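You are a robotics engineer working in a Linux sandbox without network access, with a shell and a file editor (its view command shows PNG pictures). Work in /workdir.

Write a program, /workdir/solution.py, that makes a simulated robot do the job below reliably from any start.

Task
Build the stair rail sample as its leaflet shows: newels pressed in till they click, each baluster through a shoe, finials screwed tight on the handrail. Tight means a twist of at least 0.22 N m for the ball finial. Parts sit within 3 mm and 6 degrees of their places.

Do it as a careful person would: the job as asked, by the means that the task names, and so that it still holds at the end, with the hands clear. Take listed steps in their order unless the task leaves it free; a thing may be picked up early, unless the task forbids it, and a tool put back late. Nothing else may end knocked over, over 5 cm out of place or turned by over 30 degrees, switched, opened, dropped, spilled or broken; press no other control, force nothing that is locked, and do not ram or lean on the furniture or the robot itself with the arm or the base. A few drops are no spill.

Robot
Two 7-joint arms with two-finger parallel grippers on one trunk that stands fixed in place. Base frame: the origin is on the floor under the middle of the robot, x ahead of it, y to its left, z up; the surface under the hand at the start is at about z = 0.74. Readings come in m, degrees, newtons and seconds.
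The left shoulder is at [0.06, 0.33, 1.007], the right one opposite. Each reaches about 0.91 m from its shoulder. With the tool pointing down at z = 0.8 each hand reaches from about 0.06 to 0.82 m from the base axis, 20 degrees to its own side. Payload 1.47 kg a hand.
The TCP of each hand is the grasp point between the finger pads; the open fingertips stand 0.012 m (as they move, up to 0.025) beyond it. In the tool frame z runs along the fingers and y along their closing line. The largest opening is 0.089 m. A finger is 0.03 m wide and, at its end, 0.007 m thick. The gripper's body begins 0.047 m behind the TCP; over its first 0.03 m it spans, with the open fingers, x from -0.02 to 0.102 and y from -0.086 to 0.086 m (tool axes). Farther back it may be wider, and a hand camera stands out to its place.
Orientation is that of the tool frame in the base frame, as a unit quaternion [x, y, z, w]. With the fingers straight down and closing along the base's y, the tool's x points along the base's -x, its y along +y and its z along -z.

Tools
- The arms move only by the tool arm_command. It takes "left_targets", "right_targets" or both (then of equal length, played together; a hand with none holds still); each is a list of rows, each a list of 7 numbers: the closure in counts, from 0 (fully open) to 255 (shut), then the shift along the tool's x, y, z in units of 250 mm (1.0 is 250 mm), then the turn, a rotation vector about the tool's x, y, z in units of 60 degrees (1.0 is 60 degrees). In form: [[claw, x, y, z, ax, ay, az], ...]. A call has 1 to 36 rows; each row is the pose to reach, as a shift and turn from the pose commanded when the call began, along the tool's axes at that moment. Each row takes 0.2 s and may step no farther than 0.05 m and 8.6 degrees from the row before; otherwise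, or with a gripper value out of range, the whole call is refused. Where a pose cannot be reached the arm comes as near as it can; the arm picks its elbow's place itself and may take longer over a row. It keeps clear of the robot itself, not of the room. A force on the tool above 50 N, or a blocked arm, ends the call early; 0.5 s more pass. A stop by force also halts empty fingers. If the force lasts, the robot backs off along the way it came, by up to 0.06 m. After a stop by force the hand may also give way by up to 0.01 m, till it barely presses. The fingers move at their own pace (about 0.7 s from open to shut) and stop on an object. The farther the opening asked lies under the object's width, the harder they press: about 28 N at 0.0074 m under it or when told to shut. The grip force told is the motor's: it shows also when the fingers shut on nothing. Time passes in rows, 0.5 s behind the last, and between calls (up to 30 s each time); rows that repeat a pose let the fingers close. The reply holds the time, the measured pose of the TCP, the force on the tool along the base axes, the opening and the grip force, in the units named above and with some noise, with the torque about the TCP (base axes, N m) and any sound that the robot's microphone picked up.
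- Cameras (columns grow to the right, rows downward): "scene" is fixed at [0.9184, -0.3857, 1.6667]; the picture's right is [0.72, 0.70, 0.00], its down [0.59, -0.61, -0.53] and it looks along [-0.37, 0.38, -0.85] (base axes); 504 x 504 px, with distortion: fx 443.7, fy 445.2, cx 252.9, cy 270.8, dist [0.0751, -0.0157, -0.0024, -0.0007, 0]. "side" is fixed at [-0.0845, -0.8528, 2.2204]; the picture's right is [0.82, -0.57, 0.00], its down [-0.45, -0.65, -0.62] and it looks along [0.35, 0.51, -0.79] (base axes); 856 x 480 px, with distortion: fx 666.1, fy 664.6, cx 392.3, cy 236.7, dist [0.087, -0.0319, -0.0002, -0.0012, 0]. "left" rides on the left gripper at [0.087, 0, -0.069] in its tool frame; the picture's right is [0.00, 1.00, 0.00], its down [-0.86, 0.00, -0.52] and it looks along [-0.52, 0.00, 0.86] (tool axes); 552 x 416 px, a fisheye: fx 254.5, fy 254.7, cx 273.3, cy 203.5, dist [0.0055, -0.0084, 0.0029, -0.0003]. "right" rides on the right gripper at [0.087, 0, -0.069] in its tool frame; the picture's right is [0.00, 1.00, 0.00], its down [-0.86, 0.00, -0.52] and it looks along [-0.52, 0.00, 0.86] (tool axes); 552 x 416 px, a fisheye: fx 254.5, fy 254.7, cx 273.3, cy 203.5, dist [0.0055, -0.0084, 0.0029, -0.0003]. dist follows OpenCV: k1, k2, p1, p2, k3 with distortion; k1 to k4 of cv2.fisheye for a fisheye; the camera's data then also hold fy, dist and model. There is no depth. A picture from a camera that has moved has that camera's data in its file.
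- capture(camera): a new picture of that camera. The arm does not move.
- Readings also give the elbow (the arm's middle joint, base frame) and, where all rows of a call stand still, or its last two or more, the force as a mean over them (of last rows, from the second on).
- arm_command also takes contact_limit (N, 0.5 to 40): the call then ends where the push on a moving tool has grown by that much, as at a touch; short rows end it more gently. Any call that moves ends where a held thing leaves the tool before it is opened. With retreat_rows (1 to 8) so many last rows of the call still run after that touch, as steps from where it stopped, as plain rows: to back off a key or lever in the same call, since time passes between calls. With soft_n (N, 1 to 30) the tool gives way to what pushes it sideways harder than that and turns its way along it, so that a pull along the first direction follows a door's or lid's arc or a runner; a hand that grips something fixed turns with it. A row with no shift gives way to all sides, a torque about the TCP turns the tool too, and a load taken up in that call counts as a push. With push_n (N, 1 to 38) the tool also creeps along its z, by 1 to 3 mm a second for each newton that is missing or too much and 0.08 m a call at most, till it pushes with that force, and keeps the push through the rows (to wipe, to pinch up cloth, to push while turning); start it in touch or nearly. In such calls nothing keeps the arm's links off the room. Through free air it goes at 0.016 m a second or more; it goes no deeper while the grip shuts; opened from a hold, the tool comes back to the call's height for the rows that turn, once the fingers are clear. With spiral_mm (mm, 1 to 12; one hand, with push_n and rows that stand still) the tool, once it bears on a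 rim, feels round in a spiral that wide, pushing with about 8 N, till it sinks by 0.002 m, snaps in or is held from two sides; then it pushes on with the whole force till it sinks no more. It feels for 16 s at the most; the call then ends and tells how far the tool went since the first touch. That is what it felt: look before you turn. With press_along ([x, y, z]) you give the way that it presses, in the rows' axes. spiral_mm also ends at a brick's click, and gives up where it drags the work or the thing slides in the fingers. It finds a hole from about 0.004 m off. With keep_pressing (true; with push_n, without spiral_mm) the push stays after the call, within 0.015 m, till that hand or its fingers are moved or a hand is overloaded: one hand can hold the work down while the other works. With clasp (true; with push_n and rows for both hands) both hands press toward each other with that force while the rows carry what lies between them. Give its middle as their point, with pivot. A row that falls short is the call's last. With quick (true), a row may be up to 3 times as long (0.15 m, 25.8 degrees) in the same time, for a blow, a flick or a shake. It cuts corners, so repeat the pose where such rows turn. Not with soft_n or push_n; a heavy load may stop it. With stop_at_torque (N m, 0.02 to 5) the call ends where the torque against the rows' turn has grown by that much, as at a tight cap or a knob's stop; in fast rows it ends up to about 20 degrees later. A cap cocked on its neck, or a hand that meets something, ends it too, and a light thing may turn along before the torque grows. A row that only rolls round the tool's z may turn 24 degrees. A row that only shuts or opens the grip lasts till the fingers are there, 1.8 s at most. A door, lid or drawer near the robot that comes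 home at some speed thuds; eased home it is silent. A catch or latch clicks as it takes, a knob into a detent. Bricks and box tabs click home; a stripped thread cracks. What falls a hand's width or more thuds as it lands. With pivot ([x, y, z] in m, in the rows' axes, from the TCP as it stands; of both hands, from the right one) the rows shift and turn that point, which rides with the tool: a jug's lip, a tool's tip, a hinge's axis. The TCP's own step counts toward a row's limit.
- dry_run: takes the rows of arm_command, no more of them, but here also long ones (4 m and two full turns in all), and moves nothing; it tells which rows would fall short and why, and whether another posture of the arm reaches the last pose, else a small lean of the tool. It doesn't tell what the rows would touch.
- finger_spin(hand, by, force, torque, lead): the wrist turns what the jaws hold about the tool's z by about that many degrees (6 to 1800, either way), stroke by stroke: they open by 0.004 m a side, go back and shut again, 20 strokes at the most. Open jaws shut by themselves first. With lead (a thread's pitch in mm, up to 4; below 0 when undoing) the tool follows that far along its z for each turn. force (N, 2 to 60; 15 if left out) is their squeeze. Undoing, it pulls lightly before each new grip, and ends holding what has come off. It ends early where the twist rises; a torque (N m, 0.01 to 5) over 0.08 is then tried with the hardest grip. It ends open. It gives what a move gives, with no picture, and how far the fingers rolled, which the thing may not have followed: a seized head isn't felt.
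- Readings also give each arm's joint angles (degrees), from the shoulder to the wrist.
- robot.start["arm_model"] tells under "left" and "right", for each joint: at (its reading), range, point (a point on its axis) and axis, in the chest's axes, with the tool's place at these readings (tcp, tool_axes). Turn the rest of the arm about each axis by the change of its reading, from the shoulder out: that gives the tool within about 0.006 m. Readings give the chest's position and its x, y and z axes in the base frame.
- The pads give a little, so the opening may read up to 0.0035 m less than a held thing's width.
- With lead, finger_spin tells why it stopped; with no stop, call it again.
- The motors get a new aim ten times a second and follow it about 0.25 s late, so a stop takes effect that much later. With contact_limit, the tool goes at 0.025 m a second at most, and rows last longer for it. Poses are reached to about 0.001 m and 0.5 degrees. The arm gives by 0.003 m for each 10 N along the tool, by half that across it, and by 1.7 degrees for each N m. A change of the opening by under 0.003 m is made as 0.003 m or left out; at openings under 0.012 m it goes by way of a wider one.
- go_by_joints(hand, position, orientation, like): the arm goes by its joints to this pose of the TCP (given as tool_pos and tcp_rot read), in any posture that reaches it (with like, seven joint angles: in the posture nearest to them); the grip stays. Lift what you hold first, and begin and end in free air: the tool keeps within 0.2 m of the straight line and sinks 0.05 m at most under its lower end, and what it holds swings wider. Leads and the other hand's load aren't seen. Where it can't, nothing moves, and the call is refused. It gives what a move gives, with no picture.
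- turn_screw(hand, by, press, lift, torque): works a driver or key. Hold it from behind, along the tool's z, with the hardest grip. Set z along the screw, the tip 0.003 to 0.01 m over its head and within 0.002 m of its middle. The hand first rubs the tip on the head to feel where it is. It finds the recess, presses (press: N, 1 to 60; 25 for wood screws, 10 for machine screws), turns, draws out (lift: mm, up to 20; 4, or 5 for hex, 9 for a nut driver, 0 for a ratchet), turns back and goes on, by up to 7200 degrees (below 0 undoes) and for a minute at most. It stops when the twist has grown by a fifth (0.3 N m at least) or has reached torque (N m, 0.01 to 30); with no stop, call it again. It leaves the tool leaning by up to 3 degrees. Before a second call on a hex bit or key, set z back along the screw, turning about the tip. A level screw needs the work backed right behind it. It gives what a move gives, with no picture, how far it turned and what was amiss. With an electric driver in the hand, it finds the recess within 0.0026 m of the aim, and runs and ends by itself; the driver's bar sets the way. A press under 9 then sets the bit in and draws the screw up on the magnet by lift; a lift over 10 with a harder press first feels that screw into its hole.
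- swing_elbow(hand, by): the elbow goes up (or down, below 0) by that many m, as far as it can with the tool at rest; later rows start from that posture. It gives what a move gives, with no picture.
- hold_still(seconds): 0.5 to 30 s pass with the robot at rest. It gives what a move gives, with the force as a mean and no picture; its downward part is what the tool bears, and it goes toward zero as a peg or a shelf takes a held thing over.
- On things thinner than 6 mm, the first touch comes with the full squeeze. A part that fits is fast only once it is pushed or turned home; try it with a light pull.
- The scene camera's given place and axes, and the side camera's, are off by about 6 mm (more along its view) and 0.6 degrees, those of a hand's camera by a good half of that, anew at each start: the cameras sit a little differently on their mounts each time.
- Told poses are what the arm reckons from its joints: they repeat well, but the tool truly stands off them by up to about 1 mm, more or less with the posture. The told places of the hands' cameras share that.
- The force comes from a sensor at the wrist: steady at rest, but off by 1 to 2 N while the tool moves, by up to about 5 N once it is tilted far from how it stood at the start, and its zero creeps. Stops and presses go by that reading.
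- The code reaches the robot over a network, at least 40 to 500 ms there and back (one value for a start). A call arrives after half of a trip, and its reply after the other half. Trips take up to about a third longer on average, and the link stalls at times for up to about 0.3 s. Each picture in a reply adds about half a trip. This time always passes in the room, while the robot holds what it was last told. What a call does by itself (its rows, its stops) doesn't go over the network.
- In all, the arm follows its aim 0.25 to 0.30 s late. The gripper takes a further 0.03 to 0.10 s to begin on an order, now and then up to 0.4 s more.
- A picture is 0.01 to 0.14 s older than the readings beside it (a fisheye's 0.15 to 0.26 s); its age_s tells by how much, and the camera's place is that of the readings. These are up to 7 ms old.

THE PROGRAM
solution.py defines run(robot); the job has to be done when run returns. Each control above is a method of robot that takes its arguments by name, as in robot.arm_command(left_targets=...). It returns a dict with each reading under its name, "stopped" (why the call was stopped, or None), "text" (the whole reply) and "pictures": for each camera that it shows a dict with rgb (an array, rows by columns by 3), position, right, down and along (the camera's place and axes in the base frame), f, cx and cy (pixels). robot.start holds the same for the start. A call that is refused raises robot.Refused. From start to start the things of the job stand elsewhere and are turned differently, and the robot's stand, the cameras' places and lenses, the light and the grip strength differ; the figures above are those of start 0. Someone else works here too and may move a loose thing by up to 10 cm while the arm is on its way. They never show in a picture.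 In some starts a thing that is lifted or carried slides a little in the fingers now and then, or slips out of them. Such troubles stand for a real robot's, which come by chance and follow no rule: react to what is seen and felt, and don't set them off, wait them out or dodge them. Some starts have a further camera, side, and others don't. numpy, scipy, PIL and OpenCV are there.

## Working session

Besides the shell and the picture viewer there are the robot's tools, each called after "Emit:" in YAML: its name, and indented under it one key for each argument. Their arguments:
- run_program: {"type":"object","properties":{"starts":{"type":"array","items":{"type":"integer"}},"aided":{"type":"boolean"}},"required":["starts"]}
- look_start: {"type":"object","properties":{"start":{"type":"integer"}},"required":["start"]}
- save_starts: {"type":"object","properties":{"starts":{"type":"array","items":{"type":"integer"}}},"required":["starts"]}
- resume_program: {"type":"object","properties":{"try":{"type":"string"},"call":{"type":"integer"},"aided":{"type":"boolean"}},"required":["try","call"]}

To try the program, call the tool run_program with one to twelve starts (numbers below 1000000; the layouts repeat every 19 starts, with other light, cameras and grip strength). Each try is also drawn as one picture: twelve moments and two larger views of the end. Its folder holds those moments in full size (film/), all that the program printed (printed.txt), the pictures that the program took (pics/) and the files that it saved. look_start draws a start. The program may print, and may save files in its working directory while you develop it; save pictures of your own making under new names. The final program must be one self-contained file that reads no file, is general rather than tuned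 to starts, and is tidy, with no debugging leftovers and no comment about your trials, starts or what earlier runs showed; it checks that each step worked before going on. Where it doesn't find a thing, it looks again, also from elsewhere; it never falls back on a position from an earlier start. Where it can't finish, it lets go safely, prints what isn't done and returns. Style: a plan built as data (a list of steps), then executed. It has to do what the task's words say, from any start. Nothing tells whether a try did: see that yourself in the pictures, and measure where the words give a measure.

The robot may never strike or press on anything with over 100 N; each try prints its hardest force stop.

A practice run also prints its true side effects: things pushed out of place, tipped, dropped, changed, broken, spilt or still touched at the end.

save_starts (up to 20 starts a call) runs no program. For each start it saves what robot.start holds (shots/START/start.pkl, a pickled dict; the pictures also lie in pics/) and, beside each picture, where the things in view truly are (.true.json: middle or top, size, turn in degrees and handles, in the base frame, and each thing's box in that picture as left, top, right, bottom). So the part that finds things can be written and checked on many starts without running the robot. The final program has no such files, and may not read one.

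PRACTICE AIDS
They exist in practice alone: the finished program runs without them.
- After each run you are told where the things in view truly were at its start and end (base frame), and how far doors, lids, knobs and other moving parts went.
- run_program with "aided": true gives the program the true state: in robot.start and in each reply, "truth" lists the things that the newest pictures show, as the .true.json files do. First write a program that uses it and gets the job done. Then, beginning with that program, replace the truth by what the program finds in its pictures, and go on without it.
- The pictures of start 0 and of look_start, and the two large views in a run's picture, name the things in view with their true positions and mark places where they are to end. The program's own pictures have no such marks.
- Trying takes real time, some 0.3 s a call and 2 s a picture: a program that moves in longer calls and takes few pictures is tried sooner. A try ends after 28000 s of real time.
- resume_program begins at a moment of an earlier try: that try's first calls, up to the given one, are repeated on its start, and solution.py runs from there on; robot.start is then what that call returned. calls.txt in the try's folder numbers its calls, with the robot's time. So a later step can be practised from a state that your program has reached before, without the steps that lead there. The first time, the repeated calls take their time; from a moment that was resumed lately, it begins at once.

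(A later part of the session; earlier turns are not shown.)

```bash
cd /workdir; cat src/10_shapes.py; cat dev/lg.sh dev/log_hook.py
```

```text
# ---------------------------------------------------------------- the parts as drawings

def oblong(z, length, width=None, x=0.0, y=0.0):
    a, b = length / 2, (width or length) / 2
    return np.array([[x + a, y + b, z], [x - a, y + b, z], [x - a, y - b, z], [x + a, y - b, z]])


def circle(z, radius, x=0.0, y=0.0, corners=16):
    t = np.arange(corners) * 2 * np.pi / corners
    radius = radius * (1 + 1 / np.cos(np.pi / corners)) / 2
    return np.stack([x + radius * np.cos(t), y + radius * np.sin(t), np.full(corners, float(z))], 1)


def squares(*sections):
    return [oblong(z, side) for z, side in sections]


def turned(*sections, x=0.0, corners=16):
    return [circle(z, radius, x, corners=corners) for z, radius in sections]


def moulding(half_length, *profile):
    """A bar along x; its profile (y, z) runs anticlockwise."""
    return [np.array([[x, y, z] for y, z in profile], float) for x in (-half_length, half_length)]


SILHOUETTE, STEP, CREASE = 0, 1, 2
WOOD, IRON, WHITE, STEEL = range(4)


class Shape:
    """A rigid thing: stacks of rings for its look, marks on its faces and boxes for its bulk.

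    solids: (material, rings); marks: (outline, face normal, is the inside brighter); hollow: rings of a bore.
    """

    def __init__(self, solids, boxes, marks=(), hollow=None, spacing=3.0, turns=1):
        self.material = solids[0][0]
        self.boxes = box_table(boxes)
        self.turns = turns
        self.labels = [np.array(outline) * MM for outline, _, brighter in marks if brighter]
        self._edges, self._hulls = [], []
        for material, rings in solids:
            self._add_solid(material, np.array(rings, float), hollow)
        for outline, normal, brighter in marks:
            self._add_mark(np.array(outline, float), np.array(normal, float), brighter)
        self._sample(spacing)
        most = max(len(hull) for hull in self._hulls)
        self.planes = np.array([np.resize(hull, (most, 4)) for hull in self._hulls]) * [1, 1, 1, MM]
        self.corners = np.concatenate([np.concatenate(rings) for _, rings in solids]) * MM
        self.middle = (self.corners.min(0) + self.corners.max(0)) / 2
        self.radius = np.linalg.norm(self.corners - self.middle, axis=1).max()

    def _add_solid(self, material, rings, hollow):
        axis = unit(rings[-1].mean(0) - rings[0].mean(0))
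        normals, centres = self._faces(rings)
        for k in range(len(rings) - 1):
            sides = np.c_[normals[k], np.sum(normals[k] * centres[k], 1)]
            ends = [[*-axis, -axis @ rings[k, 0]], [*axis, axis @ rings[k + 1, 0]]]
            if hollow is None and axis @ (rings[k + 1, 0] - rings[k, 0]) > 0.01:
                self._hulls.append(np.r_[sides, ends])
        if hollow is None:
            return self._add_skin(material, rings, axis)
        bore = np.array(hollow, float)
        self._add_skin(material, np.r_[bore[:1], rings, bore[::-1]], None)
        sides = np.c_[normals.reshape(-1, 3), np.sum(normals * centres, 2).ravel()]
        for normal, centre in zip(*[faces[0] for faces in self._faces(bore)]):
            self._hulls.append(np.r_[sides, [[*-axis, -axis @ rings[0, 0]], ends[1], [*-normal, -normal @ centre]]])

    @staticmethod
    def _faces(rings):
        beside = np.roll(rings, -1, 1)
        normals = unit(np.cross(beside[1:] - rings[:-1], rings[1:] - beside[:-1]))
        return normals, (rings[:-1] + rings[1:] + beside[:-1] + beside[1:]) / 4

    def _add_skin(self, material, rings, axis):
        """Edges with the two faces that meet there; without an axis the rings close on themselves."""
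        normals, centres = self._faces(rings)
        count, corners = rings.shape[:2]
        for k, j in itertools.product(range(count), range(corners)):
            a, b = rings[k, j], rings[k, (j + 1) % corners]
            if k < count - 1:
                self._edges.append((a, rings[k + 1, j], normals[k, j - 1], normals[k, j],
                                    centres[k, j - 1], centres[k, j], material, corners < 12, 0))
            if axis is None and k == count - 1:
                continue
            below = (normals[k - 1, j], centres[k - 1, j]) if k or axis is None else (-axis, rings[0].mean(0))
            above = (normals[k, j], centres[k, j]) if k < count - 1 else (axis, rings[k].mean(0))
            self._edges.append((a, b, below[0], above[0], below[1], above[1], material, True, 0))

    def _add_mark(self, outline, normal, brighter):
        middle = outline.mean(0)
        for a, b in zip(outline, np.roll(outline, -1, 0)):
            beyond = a + b - middle
            sides = (middle, beyond) if brighter else (beyond, middle)
            self._edges.append((a, b, normal, normal, *sides, self.material, False, 1))

    def _sample(self, spacing):
        a, b, n1, n2, c1, c2, material, crisp, mark = (np.array(column) for column in zip(*self._edges))
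        length = np.linalg.norm(b - a, axis=1)
        along = unit(b - a)
        into = [unit(c - a - along * np.sum((c - a) * along, 1, keepdims=True)) for c in (c1, c2)]
        counts = np.maximum(1, np.round(length / spacing)).astype(int)
        edge = np.repeat(np.arange(len(a)), counts)
        share = np.concatenate([(np.arange(n) + 0.5) / n for n in counts])
        self.points = (a[edge] + (b - a)[edge] * share[:, None]) * MM
        self.along, self.length = along[edge], (length / counts)[edge] * MM
        self.normals, self.into = np.stack([n1, n2], 1)[edge], np.stack(into, 1)[edge]
        self.sharp = (crisp & (np.sum(n1 * n2, 1) < 0.93))[edge]
        self.stuff, self.mark = material[edge], mark[edge] > 0

    def hides(self, eye, points, slack=0.0003):
        """Which of the points lie behind this thing as seen from the eye (all in its own frame)."""
        rays = points - eye
        reach = np.clip((rays @ (self.middle - eye)) / np.sum(rays * rays, 1), 0, 1)
        near = np.linalg.norm(eye + rays * reach[:, None] - self.middle, axis=1) < self.radius
        hidden = np.zeros(len(points), bool)
        if near.any():
            room = (self.planes[..., 3] - slack - self.planes[..., :3] @ eye)[..., None]
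            rate = self.planes[..., :3] @ rays[near].T
            crossing = room / np.where(np.abs(rate) < 1e-12, 1e-12, rate)
            enter = np.where(rate < -1e-12, crossing, 0).max(1)
            leave = np.where(rate > -1e-12, crossing, 1).min(1)
            hidden[near] = (np.maximum(enter, 0) < np.minimum(leave, 1)).any(0)
        return hidden

    def contains(self, points, slack=0.0):
        return ((self.planes[..., :3] @ points.T) < self.planes[..., 3:] + slack).all(1).any(0)

    def alike(self):
        """The turns that leave the thing looking the same."""
        return [turn("z", 360 * k / self.turns) for k in range(self.turns)]


UP, DOWNWARD = (0, 0, 1), (0, 0, -1)
BALUSTER_HOLES, NEWEL_HOLES, DOWELS = (-102, -34, 34, 102), (-170, 170), (-68, 68)


def newel_shape(material, body, marks=()):
    return Shape([*[(material, rings) for rings in body], (material, squares((0, 24), (22, 24))),
                  (STEEL, turned((180, 4), (233, 4), corners=12))],
                 [(-12, 12, -12, 12, 0, 22), (-21, 21, -21, 21, 22, 180), (-4, 4, -4, 4, 180, 233)],
                 marks, spacing=4, turns=4)


def flutes():
    face = [np.array([[21, y - 1.4, 62], [21, y + 1.4, 62], [21, y + 1.4, 162], [21, y - 1.4, 162]])
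            for y in (-9, 0, 9)]
    return [(carry(turn("z", yaw), outline), carry(turn("z", yaw), (1, 0, 0)), False)
            for yaw in (0, 90, 180, 270) for outline in face]


def skirt_shape(material):
    walls = [(-29.5, 29.5, 21.7, 29.5, 0, 26), (-29.5, 29.5, -29.5, -21.7, 0, 26)]
    walls += [(y0, y1, x0, x1, z0, z1) for x0, x1, y0, y1, z0, z1 in walls]
    return Shape([(material, squares((0, 59), (17.5, 59), (26, 49.5)))], walls, hollow=squares((0, 43.5), (26, 43.5)), turns=4)


def baluster_shape(ornament, radius):
    return Shape([(IRON, squares((0, 12.7), (182, 12.7))), (IRON, turned((182, 4), (189, 4), (193, 2), corners=12)),
                  (IRON, turned(*ornament))],
                 [(-6.4, 6.4, -6.4, 6.4, 0, 182), (-4, 4, -4, 4, 182, 193),
                  (-radius, radius, -radius, radius, ornament[0][0], ornament[-1][0])], spacing=4, turns=4)


BASE = Shape(
    [(WOOD, moulding(210, (50, 0), (50, 32), (-58, 32), (-63, 31), (-67, 27), (-68, 22), (-66, 16), (-50, 0))),
     *[(WOOD, turned((32, 4), (47, 4), x=x, corners=12)) for x in DOWELS]],
    [(-210, 210, -68, 50, 0, 32), (-72, -64, -4, 4, 32, 47), (64, 72, -4, 4, 32, 47)],
    [*[(oblong(32, 14, x=x), UP, False) for x in BALUSTER_HOLES],
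     *[(oblong(32, 25.4, x=x), UP, False) for x in NEWEL_HOLES],
     (oblong(32, 132, 17, y=-41.5), UP, True), (oblong(32, 50, 12, x=-172, y=-42), UP, True)], spacing=5)
SHOE_RAIL = Shape(
    [(WOOD, [oblong(0, 273.4, 45.5), oblong(15.6, 273.4, 45.5)])], [(-137, 137, -23, 23, 0, 16)],
    [mark for z, normal in ((16, UP), (0, DOWNWARD)) for mark in
     [*[(oblong(z, 14, x=x), normal, False) for x in BALUSTER_HOLES],
      *[(circle(z, 4.5, x, corners=8), normal, False) for x in DOWELS]]], spacing=4, turns=2)
HALF_RAIL = [(23, 0), (25.8, 19), *[(17.3 + 8.5 * np.cos(t), 31.5 + 8.5 * np.sin(t)) for t in np.radians(range(0, 91, 18))]]
HANDRAIL = Shape(
    [(WOOD, moulding(200, *HALF_RAIL, *[(-y, z) for y, z in HALF_RAIL[::-1]]))],
    [(-200, 200, -26, 26, 0, 40)],
    [(circle(z, 5, x, corners=8), normal, False) for x in NEWEL_HOLES for z, normal in ((40, UP), (0, DOWNWARD))],
    spacing=5, turns=2)
SHOE = Shape([(IRON, squares((0, 32), (9.5, 32), (22, 21)))], [(-16, 16, -16, 16, 0, 22)], spacing=2, turns=4)
TWISTED = baluster_shape(((80, 6), (86, 7.6), (146, 7.6), (152, 6)), 8)
KNUCKLE = baluster_shape(((96, 6.5), (101, 9), (107, 8.5), (115, 13), (121, 13), (129, 8.5), (135, 9), (140, 6.5)), 13)
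WHITE_NEWEL = newel_shape(WHITE, [squares((22, 42), (178, 42), (180, 39))], flutes())
OAK_NEWEL = newel_shape(WOOD, [
    squares((22, 42), (62, 42), (71, 30)), squares((140, 30), (148, 42), (178, 42), (180, 39)),
    turned((71, 14), (75, 17.5), (81, 14), (93, 18.7), (128, 13.5), (135, 17.5), (140, 14))])
WHITE_SKIRT, OAK_SKIRT = skirt_shape(WHITE), skirt_shape(WOOD)
FINIAL = Shape(
    [(WOOD, turned((0, 15.5), (15.2, 15.5), (17, 10),
                   *[(34.4 + 17.6 * np.sin(t), 17.6 * np.cos(t)) for t in np.radians(range(-54, 90, 17))]))],
    [(-14, 14, -14, 14, 0, 18), (-15.5, 15.5, -15.5, 15.5, 18, 52)],
    [(circle(0, 4.5, corners=8), DOWNWARD, False)], spacing=2.5, turns=24)
BALL = np.array([0, 0, 34.4]) * MM
RACK = Shape([(WOOD, [oblong(0, 240, 70), oblong(38, 240, 70)])], [(-120, 120, -35, 35, 0, 38)], spacing=5, turns=2)
STAND = Shape([(WOOD, [oblong(0, 170, 70), oblong(30, 170, 70)])], [(-85, 85, -35, 35, 0, 30)],
              [(oblong(30, 26, x=x), UP, False) for x in (-45, 45)], spacing=5, turns=2)
LEAFLET = Shape(
    [(WHITE, moulding(210, (0, 0), (1, 0), (154, 265.5), (153, 266)))],
    [(-210, 210, 19 * k, 200, 0, 33.3 * (k + 1)) for k in range(8)],
    [([(x, 0.5 * up, 0.866 * up) for x, up in ((9, 21), (193, 21), (193, 73), (9, 73))], (0, -0.866, 0.5), False)],
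    spacing=10)
LEAFLET_PICTURE = Shape([(WOOD, [oblong(z, 195, 60, x=101, y=23) for z in (0, 42)])], [(9, 193, 0, 46, 0, 42)])


def finger_tip(opening):
    """How far the fingertips stand beyond the TCP; the fingers swing on links of 55 mm."""
    return (np.sqrt(55 ** 2 - (opening / MM / 2 - 9) ** 2) - 30) * MM


def gripper_rows(opening):
    """The hand as boxes in the tool frame (millimetres); the first four are the fingers."""
    y, tip = opening / MM / 2, finger_tip(opening) / MM
    side = [(-16, 16, y, y + 8, tip - 12, tip), (-16, 16, y, y + 14, tip - 62, tip - 12),
            (-12, 12, y, y + 24, tip - 75, tip - 50), (-9, 9, 30, y * 0.8 + 54, tip - 105, tip - 62)]
    rows = [row for x0, x1, y0, y1, z0, z1 in side for row in ((x0, x1, y0, y1, z0, z1), (x0, x1, -y1, -y0, z0, z1))]
    return rows + [(-22, 30, -53, 53, -80, -45), (-38, 38, -55, 55, -170, -80), (-58, -30, -20, 20, -122, -82),
                   (72, 113, -16, 16, -100, -65), (35, 90, -12, 12, -130, -85)]

#!/bin/bash
# lg.sh run start from to : compact log between call numbers
awk -v a=$3 -v b=$4 '{n=substr($1,2)+0; if ($1 ~ /^\[[0-9]/ && n>=a && n<=b) print}' /workdir/runs/$1_start$2/log.txt | grep -v '\] look' | sed -E 's/ (left|right) joints allow a turn about the tool.s z of: \[[^]]*\]//; s/stopped in row ([0-9]+) \((left|right) hand\): the force on the tool changed by as much as was asked.*/touch@\1/; s/  +/ /g; s/\[ /[/g' | cut -c1-${5:-220}
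# dev only: logs every call, fit and picture
import pickle,time,traceback,re
_LOG=open('log.txt','w');_S={'n':0,'t':0,'truth':None,'shop':None}
np.set_printoptions(suppress=True,linewidth=200,precision=2)
def log(*a): print(f"[{_S['n']} {_S['t']:.0f}s]",*a,file=_LOG,flush=True)
class _Robot:
    def __init__(s,r): s._r=r; s.start=r.start; s.Refused=r.Refused; s.pics=0
    def __getattr__(s,name):
        f=getattr(s._r,name)
        def call(**kw):
            try: r=f(**kw)
            except s.Refused as e: log('REFUSED',name,e); raise
            _S['n']+=1; _S['t']=r.get('time_s',_S['t'])
            if name=='capture':
                s.pics+=1; _S['pic']=r['pictures'][kw['camera']]; _S['truth']=r.get('truth'); return r
            if name=='hold_still' and kw['seconds']<=0.5: return r
            h=kw.get('hand') or ('left' if 'left_targets' in kw else 'right')
            opt={k:v for k,v in kw.items() if k not in('hand','left_targets','right_targets','position','orientation','like','press_along')}
            extra=[l for l in r['text'].splitlines() if not re.match(r'(time_s|left_|right_|chest|truth)',l)]
            if name=='dry_run': log(name,r['text']); return r
            rows=kw.get(h+'_targets')
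            info=f"{len(rows)}r c{rows[-1][0]:.0f} d{np.array(rows[-1][1:4])*250} a{np.linalg.norm(rows[-1][4:])*60:.1f}" if rows else ''
            if name=='go_by_joints': info=f"dJ{np.abs(np.array(r[h+'_joint angles'])-kw['like']).max():.0f} J{np.round(r[h+'_joint angles']).astype(int)}"
            log(name[:3],h[0],info,opt or '','p',np.array(r[h+'_tool_pos'])*1000,'F',r[h+'_force'],'M',r[h+'_wrist_torque'],'w',r[h+'_grip_width'],'STOP '+str(r['stopped']) if r['stopped'] else '',*extra)
            return r
        return call
_look=Hand.look
def _look2(self):
    v=_look(self);shop=_S['shop'];v.n=_S['n']
    pic={k:x for k,x in _S['pic'].items()}
    pic['rgb']=cv2.imencode('.png',np.asarray(pic['rgb'],np.uint8))[1]
    pickle.dump(dict(pic=pic,hand=self.name,tool=self.tool,opening=self.opening,mount=self.mount,colour=self.colour,truth=_S['truth'],joints=[h.joints for h in shop.hands],
        parts=[(p.name,p.pose,p.seat,p is self.held) for p in shop.parts]),open(f"v{_S['n']:04d}.pkl",'wb'))
    log('look',self.name[0]);return v
Hand.look=_look2
def _planned(name):
    f=getattr(Workshop,name)
    def g(s,place):
        t=time.process_time();m=f(s,place);L=lambda T:int(round(np.degrees(lean_of(T))*np.sign(T[2,0]+1e-9)))
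        log('####',name,place.name,place.x,*([m.part.name,m.arm.name,'lean',L(m.take.tool),L(m.leave.tool),f'askew {m.take.askew} w {m.take.width*1000:.0f}/{m.take.opening*1000:.0f} cost {m.cost:.1f} from',m.part.pose[:3,3]*1000,'to',m.leave.pose[:3,3]*1000] if m else ['NONE']),f'{time.process_time()-t:.0f}s');return m
    setattr(Workshop,name,g)
_planned('direct_move');_planned('detour')
def _truth(part,pose):
    T=[t for t in _S['truth'] or [] if part.name.split()[-1] in t['name'].split()[-1:]]
    if not T: return ''
    m=carry(pose,part.shape.middle);t=min(T,key=lambda t:np.linalg.norm(m-t['centre']))
    yaw=np.degrees(np.arctan2(pose[1,0],pose[0,0]))
    return f"vs truth {(m-t['centre'])*1000} yaw {(yaw-t['yaw']+45)%90-45:.1f} tilt {np.degrees(np.arccos(np.clip(pose[2,2],-1,1))):.1f}/{t['tilt']}"
_refit=Workshop.refit
def _refit2(self,part,views,free,*a,**k):
    before=part.pose;pose,share,edges=_refit(self,part,views,free,*a,**k)
    log('   fit',part.name,'moved',(carry(pose,part.shape.middle)-carry(before,part.shape.middle))*1000,f'{angle_between(pose,before):.1f}deg share {share:.2f}/{edges:.0f}',_truth(part,pose))
    return pose,share,edges
Workshop.refit=_refit2
def _trace(cls,name):
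    f=getattr(cls,name)
    def g(self,*a,**k):
        log('==',name,*[getattr(x,'name',x) for x in a if isinstance(x,(str,Part,Hand,Trouble,Place))]);t=time.process_time()
        try: return f(self,*a,**k)
        except Trouble as e: log('TROUBLE in',name,e); raise
    setattr(cls,name,g)
for _n in TRACE if 'TRACE' in globals() else ('build_in','take','put_down','lower','press','screw','search_for','inspect','clear_hands'):
    if hasattr(Workshop,_n): _trace(Workshop,_n)
_init=Workshop.__init__
def _init2(self,robot): _init(self,robot); _S['shop']=self
Workshop.__init__=_init2
_run=run
def run(robot):
    try: _run(_Robot(robot))
    except Exception as e: log(traceback.format_exc()); print('EXC',repr(e))
    log('end cpu',time.process_time())
```

```bash
cd /workdir; for s in 51 52 54; do echo "--- $s"; grep -n "TROUBLE\|INJECT\|REFUSED\|== drag\|== search" runs/016_start$s/log.txt | cut -c1-220; done
```

```text
--- 51
37:[50 78s] == drag shoe rail
45:[57 127s] INJECT crowd shoe rail [-30.53   5.38   0.  ]
47:[57 127s] == search_for shoe rail
351:[283 577s] TROUBLE in put_down the white newel slipped out of the fingers
353:[283 577s] == search_for white newel
354:[283 577s] TROUBLE in search_for no clear way for the left hand
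356:[283 577s] == search_for
357:[283 577s] TROUBLE in search_for no clear way for the left hand
359:[283 577s] == search_for
360:[283 577s] TROUBLE in search_for no clear way for the left hand
362:[283 577s] == search_for
363:[283 577s] TROUBLE in search_for no clear way for the left hand
365:[283 577s] == search_for
366:[283 577s] TROUBLE in search_for no clear way for the left hand
--- 52
57:[68 131s] INJECT ('shoe rail', 0, 25, 0, 65) 1 ([0.632, -0.034, 0.748], 0)
58:[68 131s] TROUBLE in build_in the shoe rail was let fall
60:[68 131s] == search_for shoe rail
285:[241 407s] REFUSED go_by_joints it found no way there; nothing moved
286:[241 407s] REFUSED go_by_joints it found no way there; nothing moved
509:[406 719s] REFUSED go_by_joints it found no way there; nothing moved
510:[406 719s] REFUSED go_by_joints it found no way there; nothing moved
511:[406 719s] REFUSED go_by_joints it found no way there; nothing moved
512:[406 719s] REFUSED go_by_joints it found no way there; nothing moved
513:[406 719s] REFUSED go_by_joints it found no way there; nothing moved
514:[406 719s] REFUSED go_by_joints it found no way there; nothing moved
516:[407 721s] REFUSED go_by_joints it found no way there; nothing moved
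518:[408 722s] REFUSED go_by_joints it found no way there; nothing moved
519:[408 722s] REFUSED go_by_joints it found no way there; nothing moved
521:[409 723s] REFUSED go_by_joints it found no way there; nothing moved
523:[410 724s] REFUSED go_by_joints it found no way there; nothing moved
524:[410 724s] REFUSED go_by_joints it found no way there; nothing moved
525:[410 724s] REFUSED go_by_joints it found no way there; nothing moved
527:[411 725s] REFUSED go_by_joints it found no way there; nothing moved
529:[412 726s] REFUSED go_by_joints it found no way there; nothing moved
530:[412 726s] REFUSED go_by_joints it found no way there; nothing moved
532:[413 727s] REFUSED go_by_joints it found no way there; nothing moved
534:[414 728s] REFUSED go_by_joints it found no way there; nothing moved
535:[414 728s] REFUSED go_by_joints it found no way there; nothing moved
536:[414 728s] REFUSED go_by_joints it found no way there; nothing moved
537:[414 728s] REFUSED go_by_joints it found no way there; nothing moved
539:[415 729s] REFUSED go_by_joints it found no way there; nothing moved
541:[416 730s] REFUSED go_by_joints it found no way there; nothing moved
542:[416 730s] REFUSED go_by_joints it found no way there; nothing moved
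544:[417 731s] REFUSED go_by_joints it found no way there; nothing moved
546:[418 732s] TROUBLE in press the left hand did not get through: None
548:[418 732s] == search_for
549:[418 732s] REFUSED go_by_joints it found no way there; nothing moved
550:[418 732s] REFUSED go_by_joints it found no way there; nothing moved
551:[418 732s] REFUSED go_by_joints it found no way there; nothing moved
552:[418 732s] REFUSED go_by_joints it found no way there; nothing moved
553:[418 732s] REFUSED go_by_joints it found no way there; nothing moved
554:[418 732s] REFUSED go_by_joints it found no way there; nothing moved
556:[419 734s] REFUSED go_by_joints it found no way there; nothing moved
558:[420 735s] TROUBLE in search_for the left hand did not get through: None
560:[420 735s] == search_for
638:[500 849s] REFUSED go_by_joints it found no way there; nothing moved
691:[545 925s] INJECT ('white skirt', 0, 120, 60, 0) 1 ([0.045, 0.979, 0.013], 0) ([0.572, 0.401, 0.753], 0)
692:[545 925s] TROUBLE in build_in the white skirt was let fall
694:[545 925s] == search_for white skirt
743:[595 993s] TROUBLE in build_in no white skirt is to be seen
745:[595 993s] == search_for
790:[642 1064s] TROUBLE in build_in no white skirt is to be seen
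792:[642 1064s] == search_for
835:[686 1132s] TROUBLE in build_in no white skirt is to be seen
837:[686 1132s] == search_for
884:[736 1211s] TROUBLE in build_in no white skirt is to be seen
886:[736 1211s] == search_for
933:[786 1288s] TROUBLE in build_in no white skirt is to be seen
--- 54
329:[259 516s] INJECT ('knuckle baluster', 1, 40, 0, 50) 1 ([0.542, -0.323, 0.843], 0) ([0.362, -0.425, 0.752], 87) ([0.537, 0.002, 0.845], 0) ([0.534, 0.069, 0.845], 0)
330:[259 516s] TROUBLE in build_in the knuckle baluster was let fall
332:[259 516s] == search_for knuckle baluster
394:[320 628s] REFUSED go_by_joints it found no way there; nothing moved
396:[321 630s] REFUSED go_by_joints it found no way there; nothing moved
466:[374 728s] REFUSED go_by_joints it found no way there; nothing moved
519:[419 810s] INJECT ('oak newel', 0, 80, 30, 0) 1 ([0.532, 0.137, 0.867], 0) ([0.681, 0.43, 0.761], 90)
520:[419 810s] TROUBLE in build_in the oak newel was let fall
522:[419 810s] == search_for oak newel
585:[483 940s] REFUSED go_by_joints it found no way there; nothing moved
712:[584 1147s] TROUBLE in build_in the handrail slipped out of the fingers
714:[584 1147s] == search_for handrail
883:[756 1411s] TROUBLE in build_in the handrail does not go in
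898:[765 1429s] == search_for handrail
1060:[930 1684s] TROUBLE in build_in the handrail does not go in
1075:[939 1701s] == search_for handrail
1143:[1014 1828s] TROUBLE in take the handrail is not where it was
1144:[1014 1828s] TROUBLE in build_in the handrail is not where it was
1147:[1015 1831s] == search_for handrail
1301:[1171 2074s] TROUBLE in build_in the handrail does not go in
1316:[1180 2089s] == search_for handrail
1481:[1348 2354s] TROUBLE in build_in the handrail does not go in
```

```bash
cd /workdir; bash dev/lg.sh 016 51 268 284 260 | head -60; echo; bash dev/lg.sh 016 52 396 424 200 | grep -v REFUSED
```

```text
[268 541s] arm r 15r c255 d[20.54 0.03 20.39] a0.0 {'contact_limit': 4} p [563.3 -383.1 788.3] F [-0.1, -0.6, 0.1] M [0.01, 0.04, -0.11] w 0.0331 STOP touch@15
[269 542s] arm r 1r c126 d[0. 0. 0.] a0.0 p [563.3 -383.1 788.3] F [-0.3, -0.6, -0.2] M [0.03, 0.03, -0.13] w 0.0453 
[270 544s] arm r 8r c126 d[-42.43 0. -62.43] a0.0 p [576.3 -388.7 861.6] F [-0.3, -0.3, -0.2] M [0.01, 0.02, -0.1] w 0.0453 
[270 544s] #### direct_move finial 170 finial right lean 0 0 askew 0 w 35/45 cost 1.6 from [550.73 -378.33 740. ] to [592.4 -86.06 970. ] 0s
[270 544s] #### direct_move handrail 0 handrail left lean 0 0 askew 0 w 52/62 cost 1.2 from [451.53 70.75 740. ] to [584.83 83.77 930. ] 1s
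[270 544s] #### direct_move white skirt -170 white skirt right lean -40 -40 askew 0 w 59/69 cost 3.5 from [404.56 321.04 740. ] to [577.26 253.6 792. ] 2s
[270 544s] #### direct_move oak skirt 170 oak skirt left lean 60 60 askew 0 w 59/69 cost 3.4 from [658.47 512.14 740. ] to [592.4 -86.06 792. ] 2s
[270 544s] #### direct_move white newel -170 NONE 0s
[270 544s] #### detour white newel -170 white newel left lean 30 30 askew 0 w 42/52 cost 2.5 from [757.51 274.03 761. ] to [685.6 49.85 761. ] 7s
[271 559s] go_ r dJ2 J[-33 -35 -2 126 -1 89 -34] p [299.3 -500.7 1100.1] F [-0.2, -0.6, -0.2] M [0.09, -0.03, -0.02] w 0.0453 
[271 559s] == take left white newel
[272 561s] arm l 1r c106 d[0. 0. 0.] a0.0 p [299.1 500.5 1099.4] F [0.0, 0.2, -0.1] M [-0.01, 0.02, 0.0] w 0.0515 
[273 564s] go_ l dJ2 J[5 59 -3 54 -30 61 86] p [798.5 379.8 838.7] F [-0.2, 0.2, -1.1] M [0.06, -0.03, 0.01] w 0.0515 
[275 565s] fit white newel moved [0.21 -0.55 0.51] 0.0deg share 0.56/413 vs truth [0.25 -1.07 0.51] yaw -0.4 tilt 90.0/90
[276 567s] arm l 1r c106 d[-0.36 0.96 -0.55] a0.0 p [799.1 379. 838.4] F [-0.2, 0.1, -1.2] M [0.08, -0.04, 0.01] w 0.0515 
[277 571s] arm l 18r c106 d[0. -0. 70.] a0.0 {'contact_limit': 8} p [811.9 411.7 777.8] F [-0.3, 0.0, -0.9] M [0.08, -0.04, 0.01] w 0.0515 
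[278 573s] arm l 1r c255 d[0. 0. 0.] a0.0 p [812.3 411.5 779.3] F [-1.3, 0.6, 1.8] M [-0.04, -0.05, -0.04] w 0.0421 
[280 574s] fit white newel moved [0.33 -0.33 -0.46] 0.0deg share 0.41/261 vs truth [-0.42 -1.4 0.05] yaw 0.6 tilt 90.0/90
[281 575s] arm l 3r c255 d[12.45 0.33 -22.05] a0.0 p [811.9 411.3 802.8] F [-0.3, 0.2, -3.1] M [0.14, -0.08, 0.0] w 0.0421 
[281 575s] == put_down left
[282 577s] go_ l dJ1 J[3 62 -4 42 -27 68 78] p [812. 411.1 892.6] F [-0.2, -0.3, -1.3] M [0.15, -0.04, 0.01] w 0.0336 heard: thud
[283 577s] go_ l dJ73 J[3 62 -4 41 -27 69 78] p [812.1 411.2 893.9] F [-0.1, 0.1, -1.0] M [0.07, -0.03, 0.02] w 0.0 STOP stopped (left hand): the held thing left the tool; the commanded pose is now the measured one stopped (left hand): the held thing left the 
[283 577s] TROUBLE in put_down the white newel slipped out of the fingers
[283 577s] == clear_hands
[283 577s] == search_for white newel
[283 577s] TROUBLE in search_for no clear way for the left hand
[283 577s] == clear_hands
[283 577s] == search_for
[283 577s] TROUBLE in search_for no clear way for the left hand
[283 577s] == clear_hands
[283 577s] == search_for
[283 577s] TROUBLE in search_for no clear way for the left hand
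[283 577s] == clear_hands
[283 577s] == search_for
[283 577s] TROUBLE in search_for no clear way for the left hand
[283 577s] == clear_hands
[283 577s] == search_for
[283 577s] TROUBLE in search_for no clear way for the left hand
[283 577s] == clear_hands
[283 577s] == clear_hands
[283 577s] == clear_hands
[283 577s] end cpu 205.897310635

[397 703s] fit white newel moved [0.03 0.01 0. ] 0.1deg share 0.45/355 vs truth [-0.13 0.23 0.62] yaw -0.1 tilt 0.2/0
[397 703s] fit white newel moved [0.03 0.02 0.02] 0.1deg share 0.45/355 vs truth [-0.14 0.23 0.63] yaw -0.1 tilt 0.2/0
[397 703s] fit white newel moved [-0. 0.04 -13.57] 0.1deg share 0.36/322 vs truth [-0.17 0.25 -12.95] yaw -0.1 tilt 0.1/0
[397 703s] == lower left
[398 704s] arm l 1r c255 d[0. -1.52 1.98] a0.5 p [447.4 -196.8 944.3] F [0.4, -2.2, -1.1] M [0.0, 0.14, 0.33] w 0.042 
[399 707s] arm l 21r c255 d[41.32 0.06 -0.07] a0.0 {'contact_limit': 6} p [447.8 -196.8 925.8] F [0.3, -2.0, -1.0] M [0.04, 0.16, 0.33] w 0.042 STOP touch@12
[400 708s] arm l 2r c255 d[-2.49 -0. -1.2 ] a0.0 p [446.6 -196.7 929.5] F [0.1, -2.1, -1.5] M [0.0, 0.08, 0.31] w 0.042 
[401 711s] arm l 13r c255 d[24.84 0.04 -0.04] a0.0 {'contact_limit': 6} p [447.4 -197.1 909.5] F [0.5, -1.5, 1.0] M [0.06, 0.12, 0.28] w 0.042 STOP touch@13
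[402 712s] arm l 1r c106 d[0. 0. 0.] a0.0 p [447.4 -197.1 909.5] F [0.5, -1.8, 1.0] M [0.0, 0.13, 0.27] w 0.0523 
[403 717s] arm l 8r c106 d[0. 0. -70.] a0.0 p [377.5 -195.5 909.8] F [0.2, -1.9, 0.7] M [0.0, 0.09, 0.29] w 0.0523 
[405 718s] == inspect white newel
[405 718s] fit white newel moved [-1.75 0.05 0. ] 0.8deg share 0.49/395 vs truth [-0.83 -0.3 -1.5 ] yaw -0.3 tilt 0.0/0
[405 718s] == press white newel
[406 719s] arm l 1r c215 d[0. 0. 0.] a0.0 p [377.4 -195.5 909.7] F [0.3, -2.0, 0.6] M [0.01, 0.07, 0.31] w 0.0144 
[407 721s] arm l 1r c215 d[-4.64 0.55 1.19] a0.3 p [378.1 -194.6 914. ] F [0.3, -2.0, 1.0] M [0.01, 0.13, 0.31] w 0.0144 
[408 722s] arm l 1r c215 d[-5.1 -0.32 0.67] a0.1 p [379.1 -195. 919.4] F [0.3, -1.8, 0.6] M [0.0, 0.08, 0.28] w 0.0144 
[409 723s] arm l 1r c215 d[-4.98 -0.01 0.71] a0.0 p [379.9 -194.4 924.6] F [0.5, -2.2, 0.7] M [0.0, 0.08, 0.34] w 0.0144 
[410 724s] arm l 1r c215 d[-5.23 -0.57 0.49] a0.2 p [380.5 -195.4 929.4] F [0.2, -2.1, 0.7] M [0.0, 0.09, 0.31] w 0.0144 
[411 725s] arm l 1r c215 d[-4.88 0.55 0.92] a0.2 p [381.3 -194.7 934.7] F [0.1, -2.3, 0.9] M [0.0, 0.11, 0.34] w 0.0144 
[412 726s] arm l 1r c215 d[-5.18 -0.49 0.37] a0.1 p [382. -195.4 939.7] F [0.4, -1.9, 0.6] M [0.0, 0.08, 0.28] w 0.0144 
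[413 727s] arm l 1r c215 d[-5.17 0.04 0.76] a0.0 p [382.8 -195. 945.1] F [0.4, -2.4, 0.9] M [0.0, 0.12, 0.36] w 0.0144 
[414 728s] arm l 1r c215 d[-5.17 -0.97 -0.21] a0.2 p [382.7 -195.2 945. ] F [0.3, -2.4, 1.0] M [0.0, 0.13, 0.37] w 0.0144 left hand out of reach, approached as far as the arm can: row 1 (row 1: the ar
[415 729s] arm l 1r c215 d[-0.06 0.81 0.91] a0.4 p [383.3 -194.5 944.8] F [0.4, -2.2, 0.7] M [0.0, 0.08, 0.33] w 0.0144 
[416 730s] arm l 1r c215 d[-5.15 -0.92 0.23] a0.2 p [384.4 -195.2 948. ] F [0.4, -2.3, 0.6] M [0.0, 0.07, 0.34] w 0.0144 
[417 731s] arm l 1r c215 d[-1.46 0.18 0.57] a0.3 p [384.2 -195.1 949. ] F [0.3, -2.1, 0.9] M [0.0, 0.13, 0.31] w 0.0144 
[418 732s] arm l 1r c215 d[-9.47 -1.16 -0.15] a0.3 p [384.1 -195.1 949. ] F [0.5, -2.3, 0.6] M [0.01, 0.07, 0.35] w 0.0144 left hand out of reach, approached as far as the arm can: row 1 (row 1: the a
[418 732s] TROUBLE in press the left hand did not get through: None
[418 732s] == clear_hands
[418 732s] == search_for
[419 734s] arm l 1r c215 d[0.37 5.43 1.11] a1.7 p [384.1 -195.1 949. ] F [0.4, -2.1, 0.6] M [0.0, 0.07, 0.32] w 0.0144 left hand out of reach, approached as far as the arm can: row 1 (row 1: the arm w
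[420 735s] arm l 1r c215 d[-0.3 5.09 1.73] a1.7 p [384.1 -195.1 949. ] F [0.2, -2.3, 0.5] M [0.0, 0.07, 0.35] w 0.0144 left hand out of reach, approached as far as the arm can: row 1 (row 1: the arm w
[420 735s] TROUBLE in search_for the left hand did not get through: None
[420 735s] == clear_hands
[420 735s] == search_for
[421 738s] go_ l dJ2 J[-9 -13 70 142 -64 80 -100] p [404.8 154.2 995.4] F [0.3, -1.1, 0.4] M [0.01, 0.06, 0.14] w 0.0144 
[422 740s] go_ l dJ1 J[-5 7 0 96 0 77 -158] p [573.8 373.5 1039.4] F [0.6, -0.8, -0.8] M [0.12, 0.09, -0.02] w 0.0144 
[423 742s] arm l 1r c0 d[0. 0. 0.] a0.0 p [573.8 373.5 1039.5] F [0.9, -0.5, -0.6] M [0.08, 0.12, -0.02] w 0.0888 
```

```bash
cd /workdir; cat src/40_chain.py; bash dev/lg.sh 016 54 566 590 240
```

```text
# ---------------------------------------------------------------- kinematics

class Chain:
    """One arm's joints. All methods work on many postures (rows of radians) at once."""
    EASY = np.radians([[-165, 165], [-100, 105], [-150, 150], [36, 147], [-150, 150], [-82, 150], [-163, 163]])
    GIRTH = 0.046

    def __init__(self, model, chest):
        self.at, self.limits = np.radians(model["at"]), np.radians(model["range"])
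        self.points, self.axes = np.array(model["point"]) + chest, unit(model["axis"])
        self.tool = frame(squared(model["tool_axes"]).T, np.array(model["tcp"]) + chest)
        self.skews = np.array([np.cross(np.eye(3), axis) for axis in self.axes])
        self.shoulder = self.points[0]

    def forward(self, joints):
        """The tool's poses, and a point on and the direction of each joint's axis."""
        angles = np.atleast_2d(joints) - self.at
        turned_by, moved_by = np.tile(np.eye(3), (len(angles), 1, 1)), np.zeros((len(angles), 3))
        points, axes = [], []
        for point, axis, skew, angle in zip(self.points, self.axes, self.skews, angles.T[..., None, None]):
            points.append(turned_by @ point + moved_by)
            axes.append(turned_by @ axis)
            turned_by = turned_by @ (np.eye(3) + np.sin(angle) * skew + (1 - np.cos(angle)) * (skew @ skew))
            moved_by = points[-1] - turned_by @ point
        poses = np.tile(np.eye(4), (len(angles), 1, 1))
        poses[:, :3, :3], poses[:, :3, 3] = turned_by, moved_by
        return poses @ self.tool, np.stack(points, 1), np.stack(axes, 1)

    def solve(self, poses, seeds, steps=12, upright=0.0, limits=None):
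        """Postures near the seeds for the poses, and which arrive. upright draws the elbow up on the way."""
        joints, limits = np.array(np.atleast_2d(seeds), float), self.limits if limits is None else limits
        for step in range(steps + 1):
            tools, points, axes = self.forward(joints)
            twist = Rotation.from_matrix(poses[..., :3, :3] @ tools[:, :3, :3].transpose(0, 2, 1)).as_rotvec()
            error = np.c_[poses[..., :3, 3] - tools[:, :3, 3], 0.25 * twist]
            size = np.linalg.norm(error, axis=1, keepdims=True)
            if step == steps or (size.max() < 1e-4 and not upright):
                return joints, size[:, 0] < 0.001
            rates = np.concatenate([np.cross(axes, tools[:, None, :3, 3] - points), 0.25 * axes], 2)
            inverted = rates @ np.linalg.inv(rates.transpose(0, 2, 1) @ rates + 1e-4 * np.eye(6))
            wish = -joints * [0, 0, 1, 0, 0.05, 0, 0] * (upright if step < steps - 5 else 0)
            error = error * np.minimum(1, 0.12 / (size + 1e-9)) - np.einsum("nj,nji->ni", wish, rates)
            joints = np.clip(joints + wish + np.einsum("nji,ni->nj", inverted, error), limits[:, 0], limits[:, 1])

    def postures(self, poses):
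        """The easiest posture for each pose and its strain (infinite where there is none)."""
        wrists = poses[:, :3, 3] - 0.247 * poses[:, :3, 2] - self.shoulder
        seeds = np.tile([[0, 0.1, 0, 1.6, twist, bend, 0] for twist, bend in ((0, 1.2), (0, -0.8), (1.4, 1), (-1.4, 1))],
                        (len(poses), 1, 1))
        seeds[..., 0] = np.arctan2(wrists[:, 1:2], wrists[:, :1]) * self.axes[0, 2]
        seeds, targets = seeds.reshape(-1, 7), np.repeat(poses, 4, 0)
        roll = self.forward(seeds)[0][:, :3, :3].transpose(0, 2, 1) @ targets[:, :3, :3]
        seeds[:, 6] = -np.arctan2(roll[:, 1, 0] - roll[:, 0, 1], roll[:, 0, 0] + roll[:, 1, 1])
        joints, arrived = self.solve(targets, seeds, 24, 0.5, np.r_[self.EASY[:6], [[-9, 9]]])
        joints[:, 6] = (joints[:, 6] + np.pi) % (2 * np.pi) - np.pi
        strain = np.where(arrived, self.strain(joints), np.inf).reshape(-1, 4)
        return joints.reshape(-1, 4, 7)[np.arange(len(poses)), strain.argmin(1)], strain.min(1)

    def strain(self, joints):
        slack = np.minimum(joints - self.EASY[:, 0], self.EASY[:, 1] - joints)
        strain = np.abs(joints) @ [0, 0, 0.5, 0, 0.2, 0, 0.05] + 0.5 * np.exp(-slack / 0.15).sum(1)
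        return np.where(slack.min(1) < -1e-6, np.inf, strain)

    def follow(self, start, poses):
        """The postures that the arm takes along a line of poses, or None where it would fall short."""
        joints, path = start, []
        for pose in poses:
            joints, arrived = self.solve(pose, joints, limits=self.limits * 0.985)
            if not arrived[0] or not np.radians(33) < joints[0, 3] < np.radians(152):
                return None
            path.append(joints[0])

    def spine(self, joints):
        """Points from the shoulder to the flange, six to a stretch; from the twelfth on, the links lie within GIRTH."""
        tools, points, axes = self.forward(joints)
        wrist, aside = points[:, 5], axes[:, 5] * np.sign(self.shoulder[1])
        fore = axes[:, 4] * np.sign(np.sum(axes[:, 4] * (wrist - points[:, 3]), 1, keepdims=True))
        corners = np.stack([points[:, 1], points[:, 3],
                            *(wrist - back * fore + out * aside for back, out in (
                                (0.31, 0), (0.15, 0), (0.06, 0.042), (0, 0.044), (0, -0.018))),
                            *(tools[:, :3, 3] - back * tools[:, :3, 2] for back in (0.245, 0.19)), wrist], 1)
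        return np.linspace(corners[:, :-1], corners[:, 1:], 6, False, axis=2).reshape(len(tools), -1, 3)


def line(start, end, step=0.02, swing=5.0):
    """Poses on the straight way from start (left out) to end."""
    count = max(1, int(np.ceil(max(distance(start, end) / step, angle_between(start, end) / swing))))
    twist = np.r_[end[:3, 3] - start[:3, 3], Rotation.from_matrix(end[:3, :3] @ start[:3, :3].T).as_rotvec()]
    return [nudged(start, twist * k / count, start[:3, 3]) for k in range(1, count + 1)]

[566 1120s] go_ l dJ1 J[58 35 -1 76 1 69 -32] p [403.8 -204.4 921.1] F [-0.4, -0.2, 0.1] M [0.03, -0.07, -0.02] w 0.062 
[567 1122s] go_ l dJ1 J[58 40 0 82 0 58 -32] p [403.3 -206.1 830.1] F [-0.3, -0.3, 0.1] M [0.05, -0.05, -0.01] w 0.062 
[570 1126s] go_ l dJ1 J[57 26 0 98 0 56 -32] p [372.4 -156.6 869.8] F [-0.1, 0.0, 0.1] M [0.01, -0.03, -0.02] w 0.062 
[571 1128s] go_ l dJ8 J[38 -2 -8 144 0 37 -59] p [398.2 134.6 829.4] F [-0.5, -0.2, 0.2] M [0.05, -0.07, -0.01] w 0.062 
[574 1131s] go_ l dJ1 J[46 16 1 120 0 45 -42] p [400.5 -37.4 838.5] F [-0.5, -0.4, 0.0] M [0.03, -0.06, -0.01] w 0.062 
[576 1132s] fit handrail moved [-1.71 0.63 -0.39] 0.3deg share 0.67/455 vs truth [-1.14 1.41 -0.39] yaw -0.3 tilt 0.0/0
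[577 1134s] arm l 1r c77 d[-1.15 1.67 0.59] a0.3 p [398.4 -35.4 838.3] F [-0.1, -0.5, 0.5] M [0.07, -0.02, -0.01] w 0.062 
[578 1138s] arm l 18r c77 d[0. -0. 70.] a0.0 {'contact_limit': 8} p [399. -35.1 768.1] F [-0.2, -0.2, 0.4] M [0.04, -0.04, -0.01] w 0.062 
[579 1140s] arm l 1r c255 d[0. 0. 0.] a0.0 p [399. -34.9 768.4] F [0.1, -0.6, 0.4] M [0.0, 0.04, -0.02] w 0.052 
[581 1142s] fit handrail moved [-0.45 -0. 0.46] 0.0deg share 0.80/96 vs truth [-1.59 0.4 0.07] yaw -0.3 tilt 0.0/0
[582 1144s] arm l 3r c255 d[0.33 -0.05 -24.98] a0.0 p [398.8 -34.9 793. ] F [-0.5, -0.2, -5.2] M [0.02, -0.08, -0.02] w 0.0516 
[583 1146s] go_ l dJ2 J[43 4 4 102 0 74 -42] p [400.7 -34.5 1032.2] F [-0.2, -0.2, -5.2] M [0.03, -0.07, -0.02] w 0.0516 
[584 1147s] go_ l dJ9 J[39 18 2 83 -1 79 -48] p [489.7 -40.1 1039.3] F [1.9, -0.3, -0.5] M [0.0, 0.17, -0.02] w 0.0 STOP stopped (left hand): the held thing left the tool; the commanded pose is now the measured one heard: thud stopped (left
[584 1147s] TROUBLE in build_in the handrail slipped out of the fingers
[584 1147s] == clear_hands
[584 1147s] == search_for handrail
[585 1149s] go_ l dJ1 J[6 29 -1 59 0 92 -74] p [661.1 271.5 1079.3] F [-0.5, -0.5, -0.2] M [0.08, -0.08, -0.03] w 0.0 
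[586 1150s] go_ l dJ1 J[6 27 0 69 0 84 -74] p [661.7 270.7 1040. ] F [0.1, 0.0, 0.6] M [0.03, -0.02, -0.01] w 0.0 
[587 1152s] arm l 1r c0 d[0. 0. 0.] a0.0 p [661.4 270.6 1039.5] F [0.1, 0.0, 0.3] M [0.0, 0.0, -0.01] w 0.0888 
[590 1156s] go_ l dJ0 J[11 -20 0 125 0 75 -94] p [432.5 262.6 1039.9] F [0.0, 0.4, 0.3] M [-0.04, 0.0, -0.01] w 0.0888 
```

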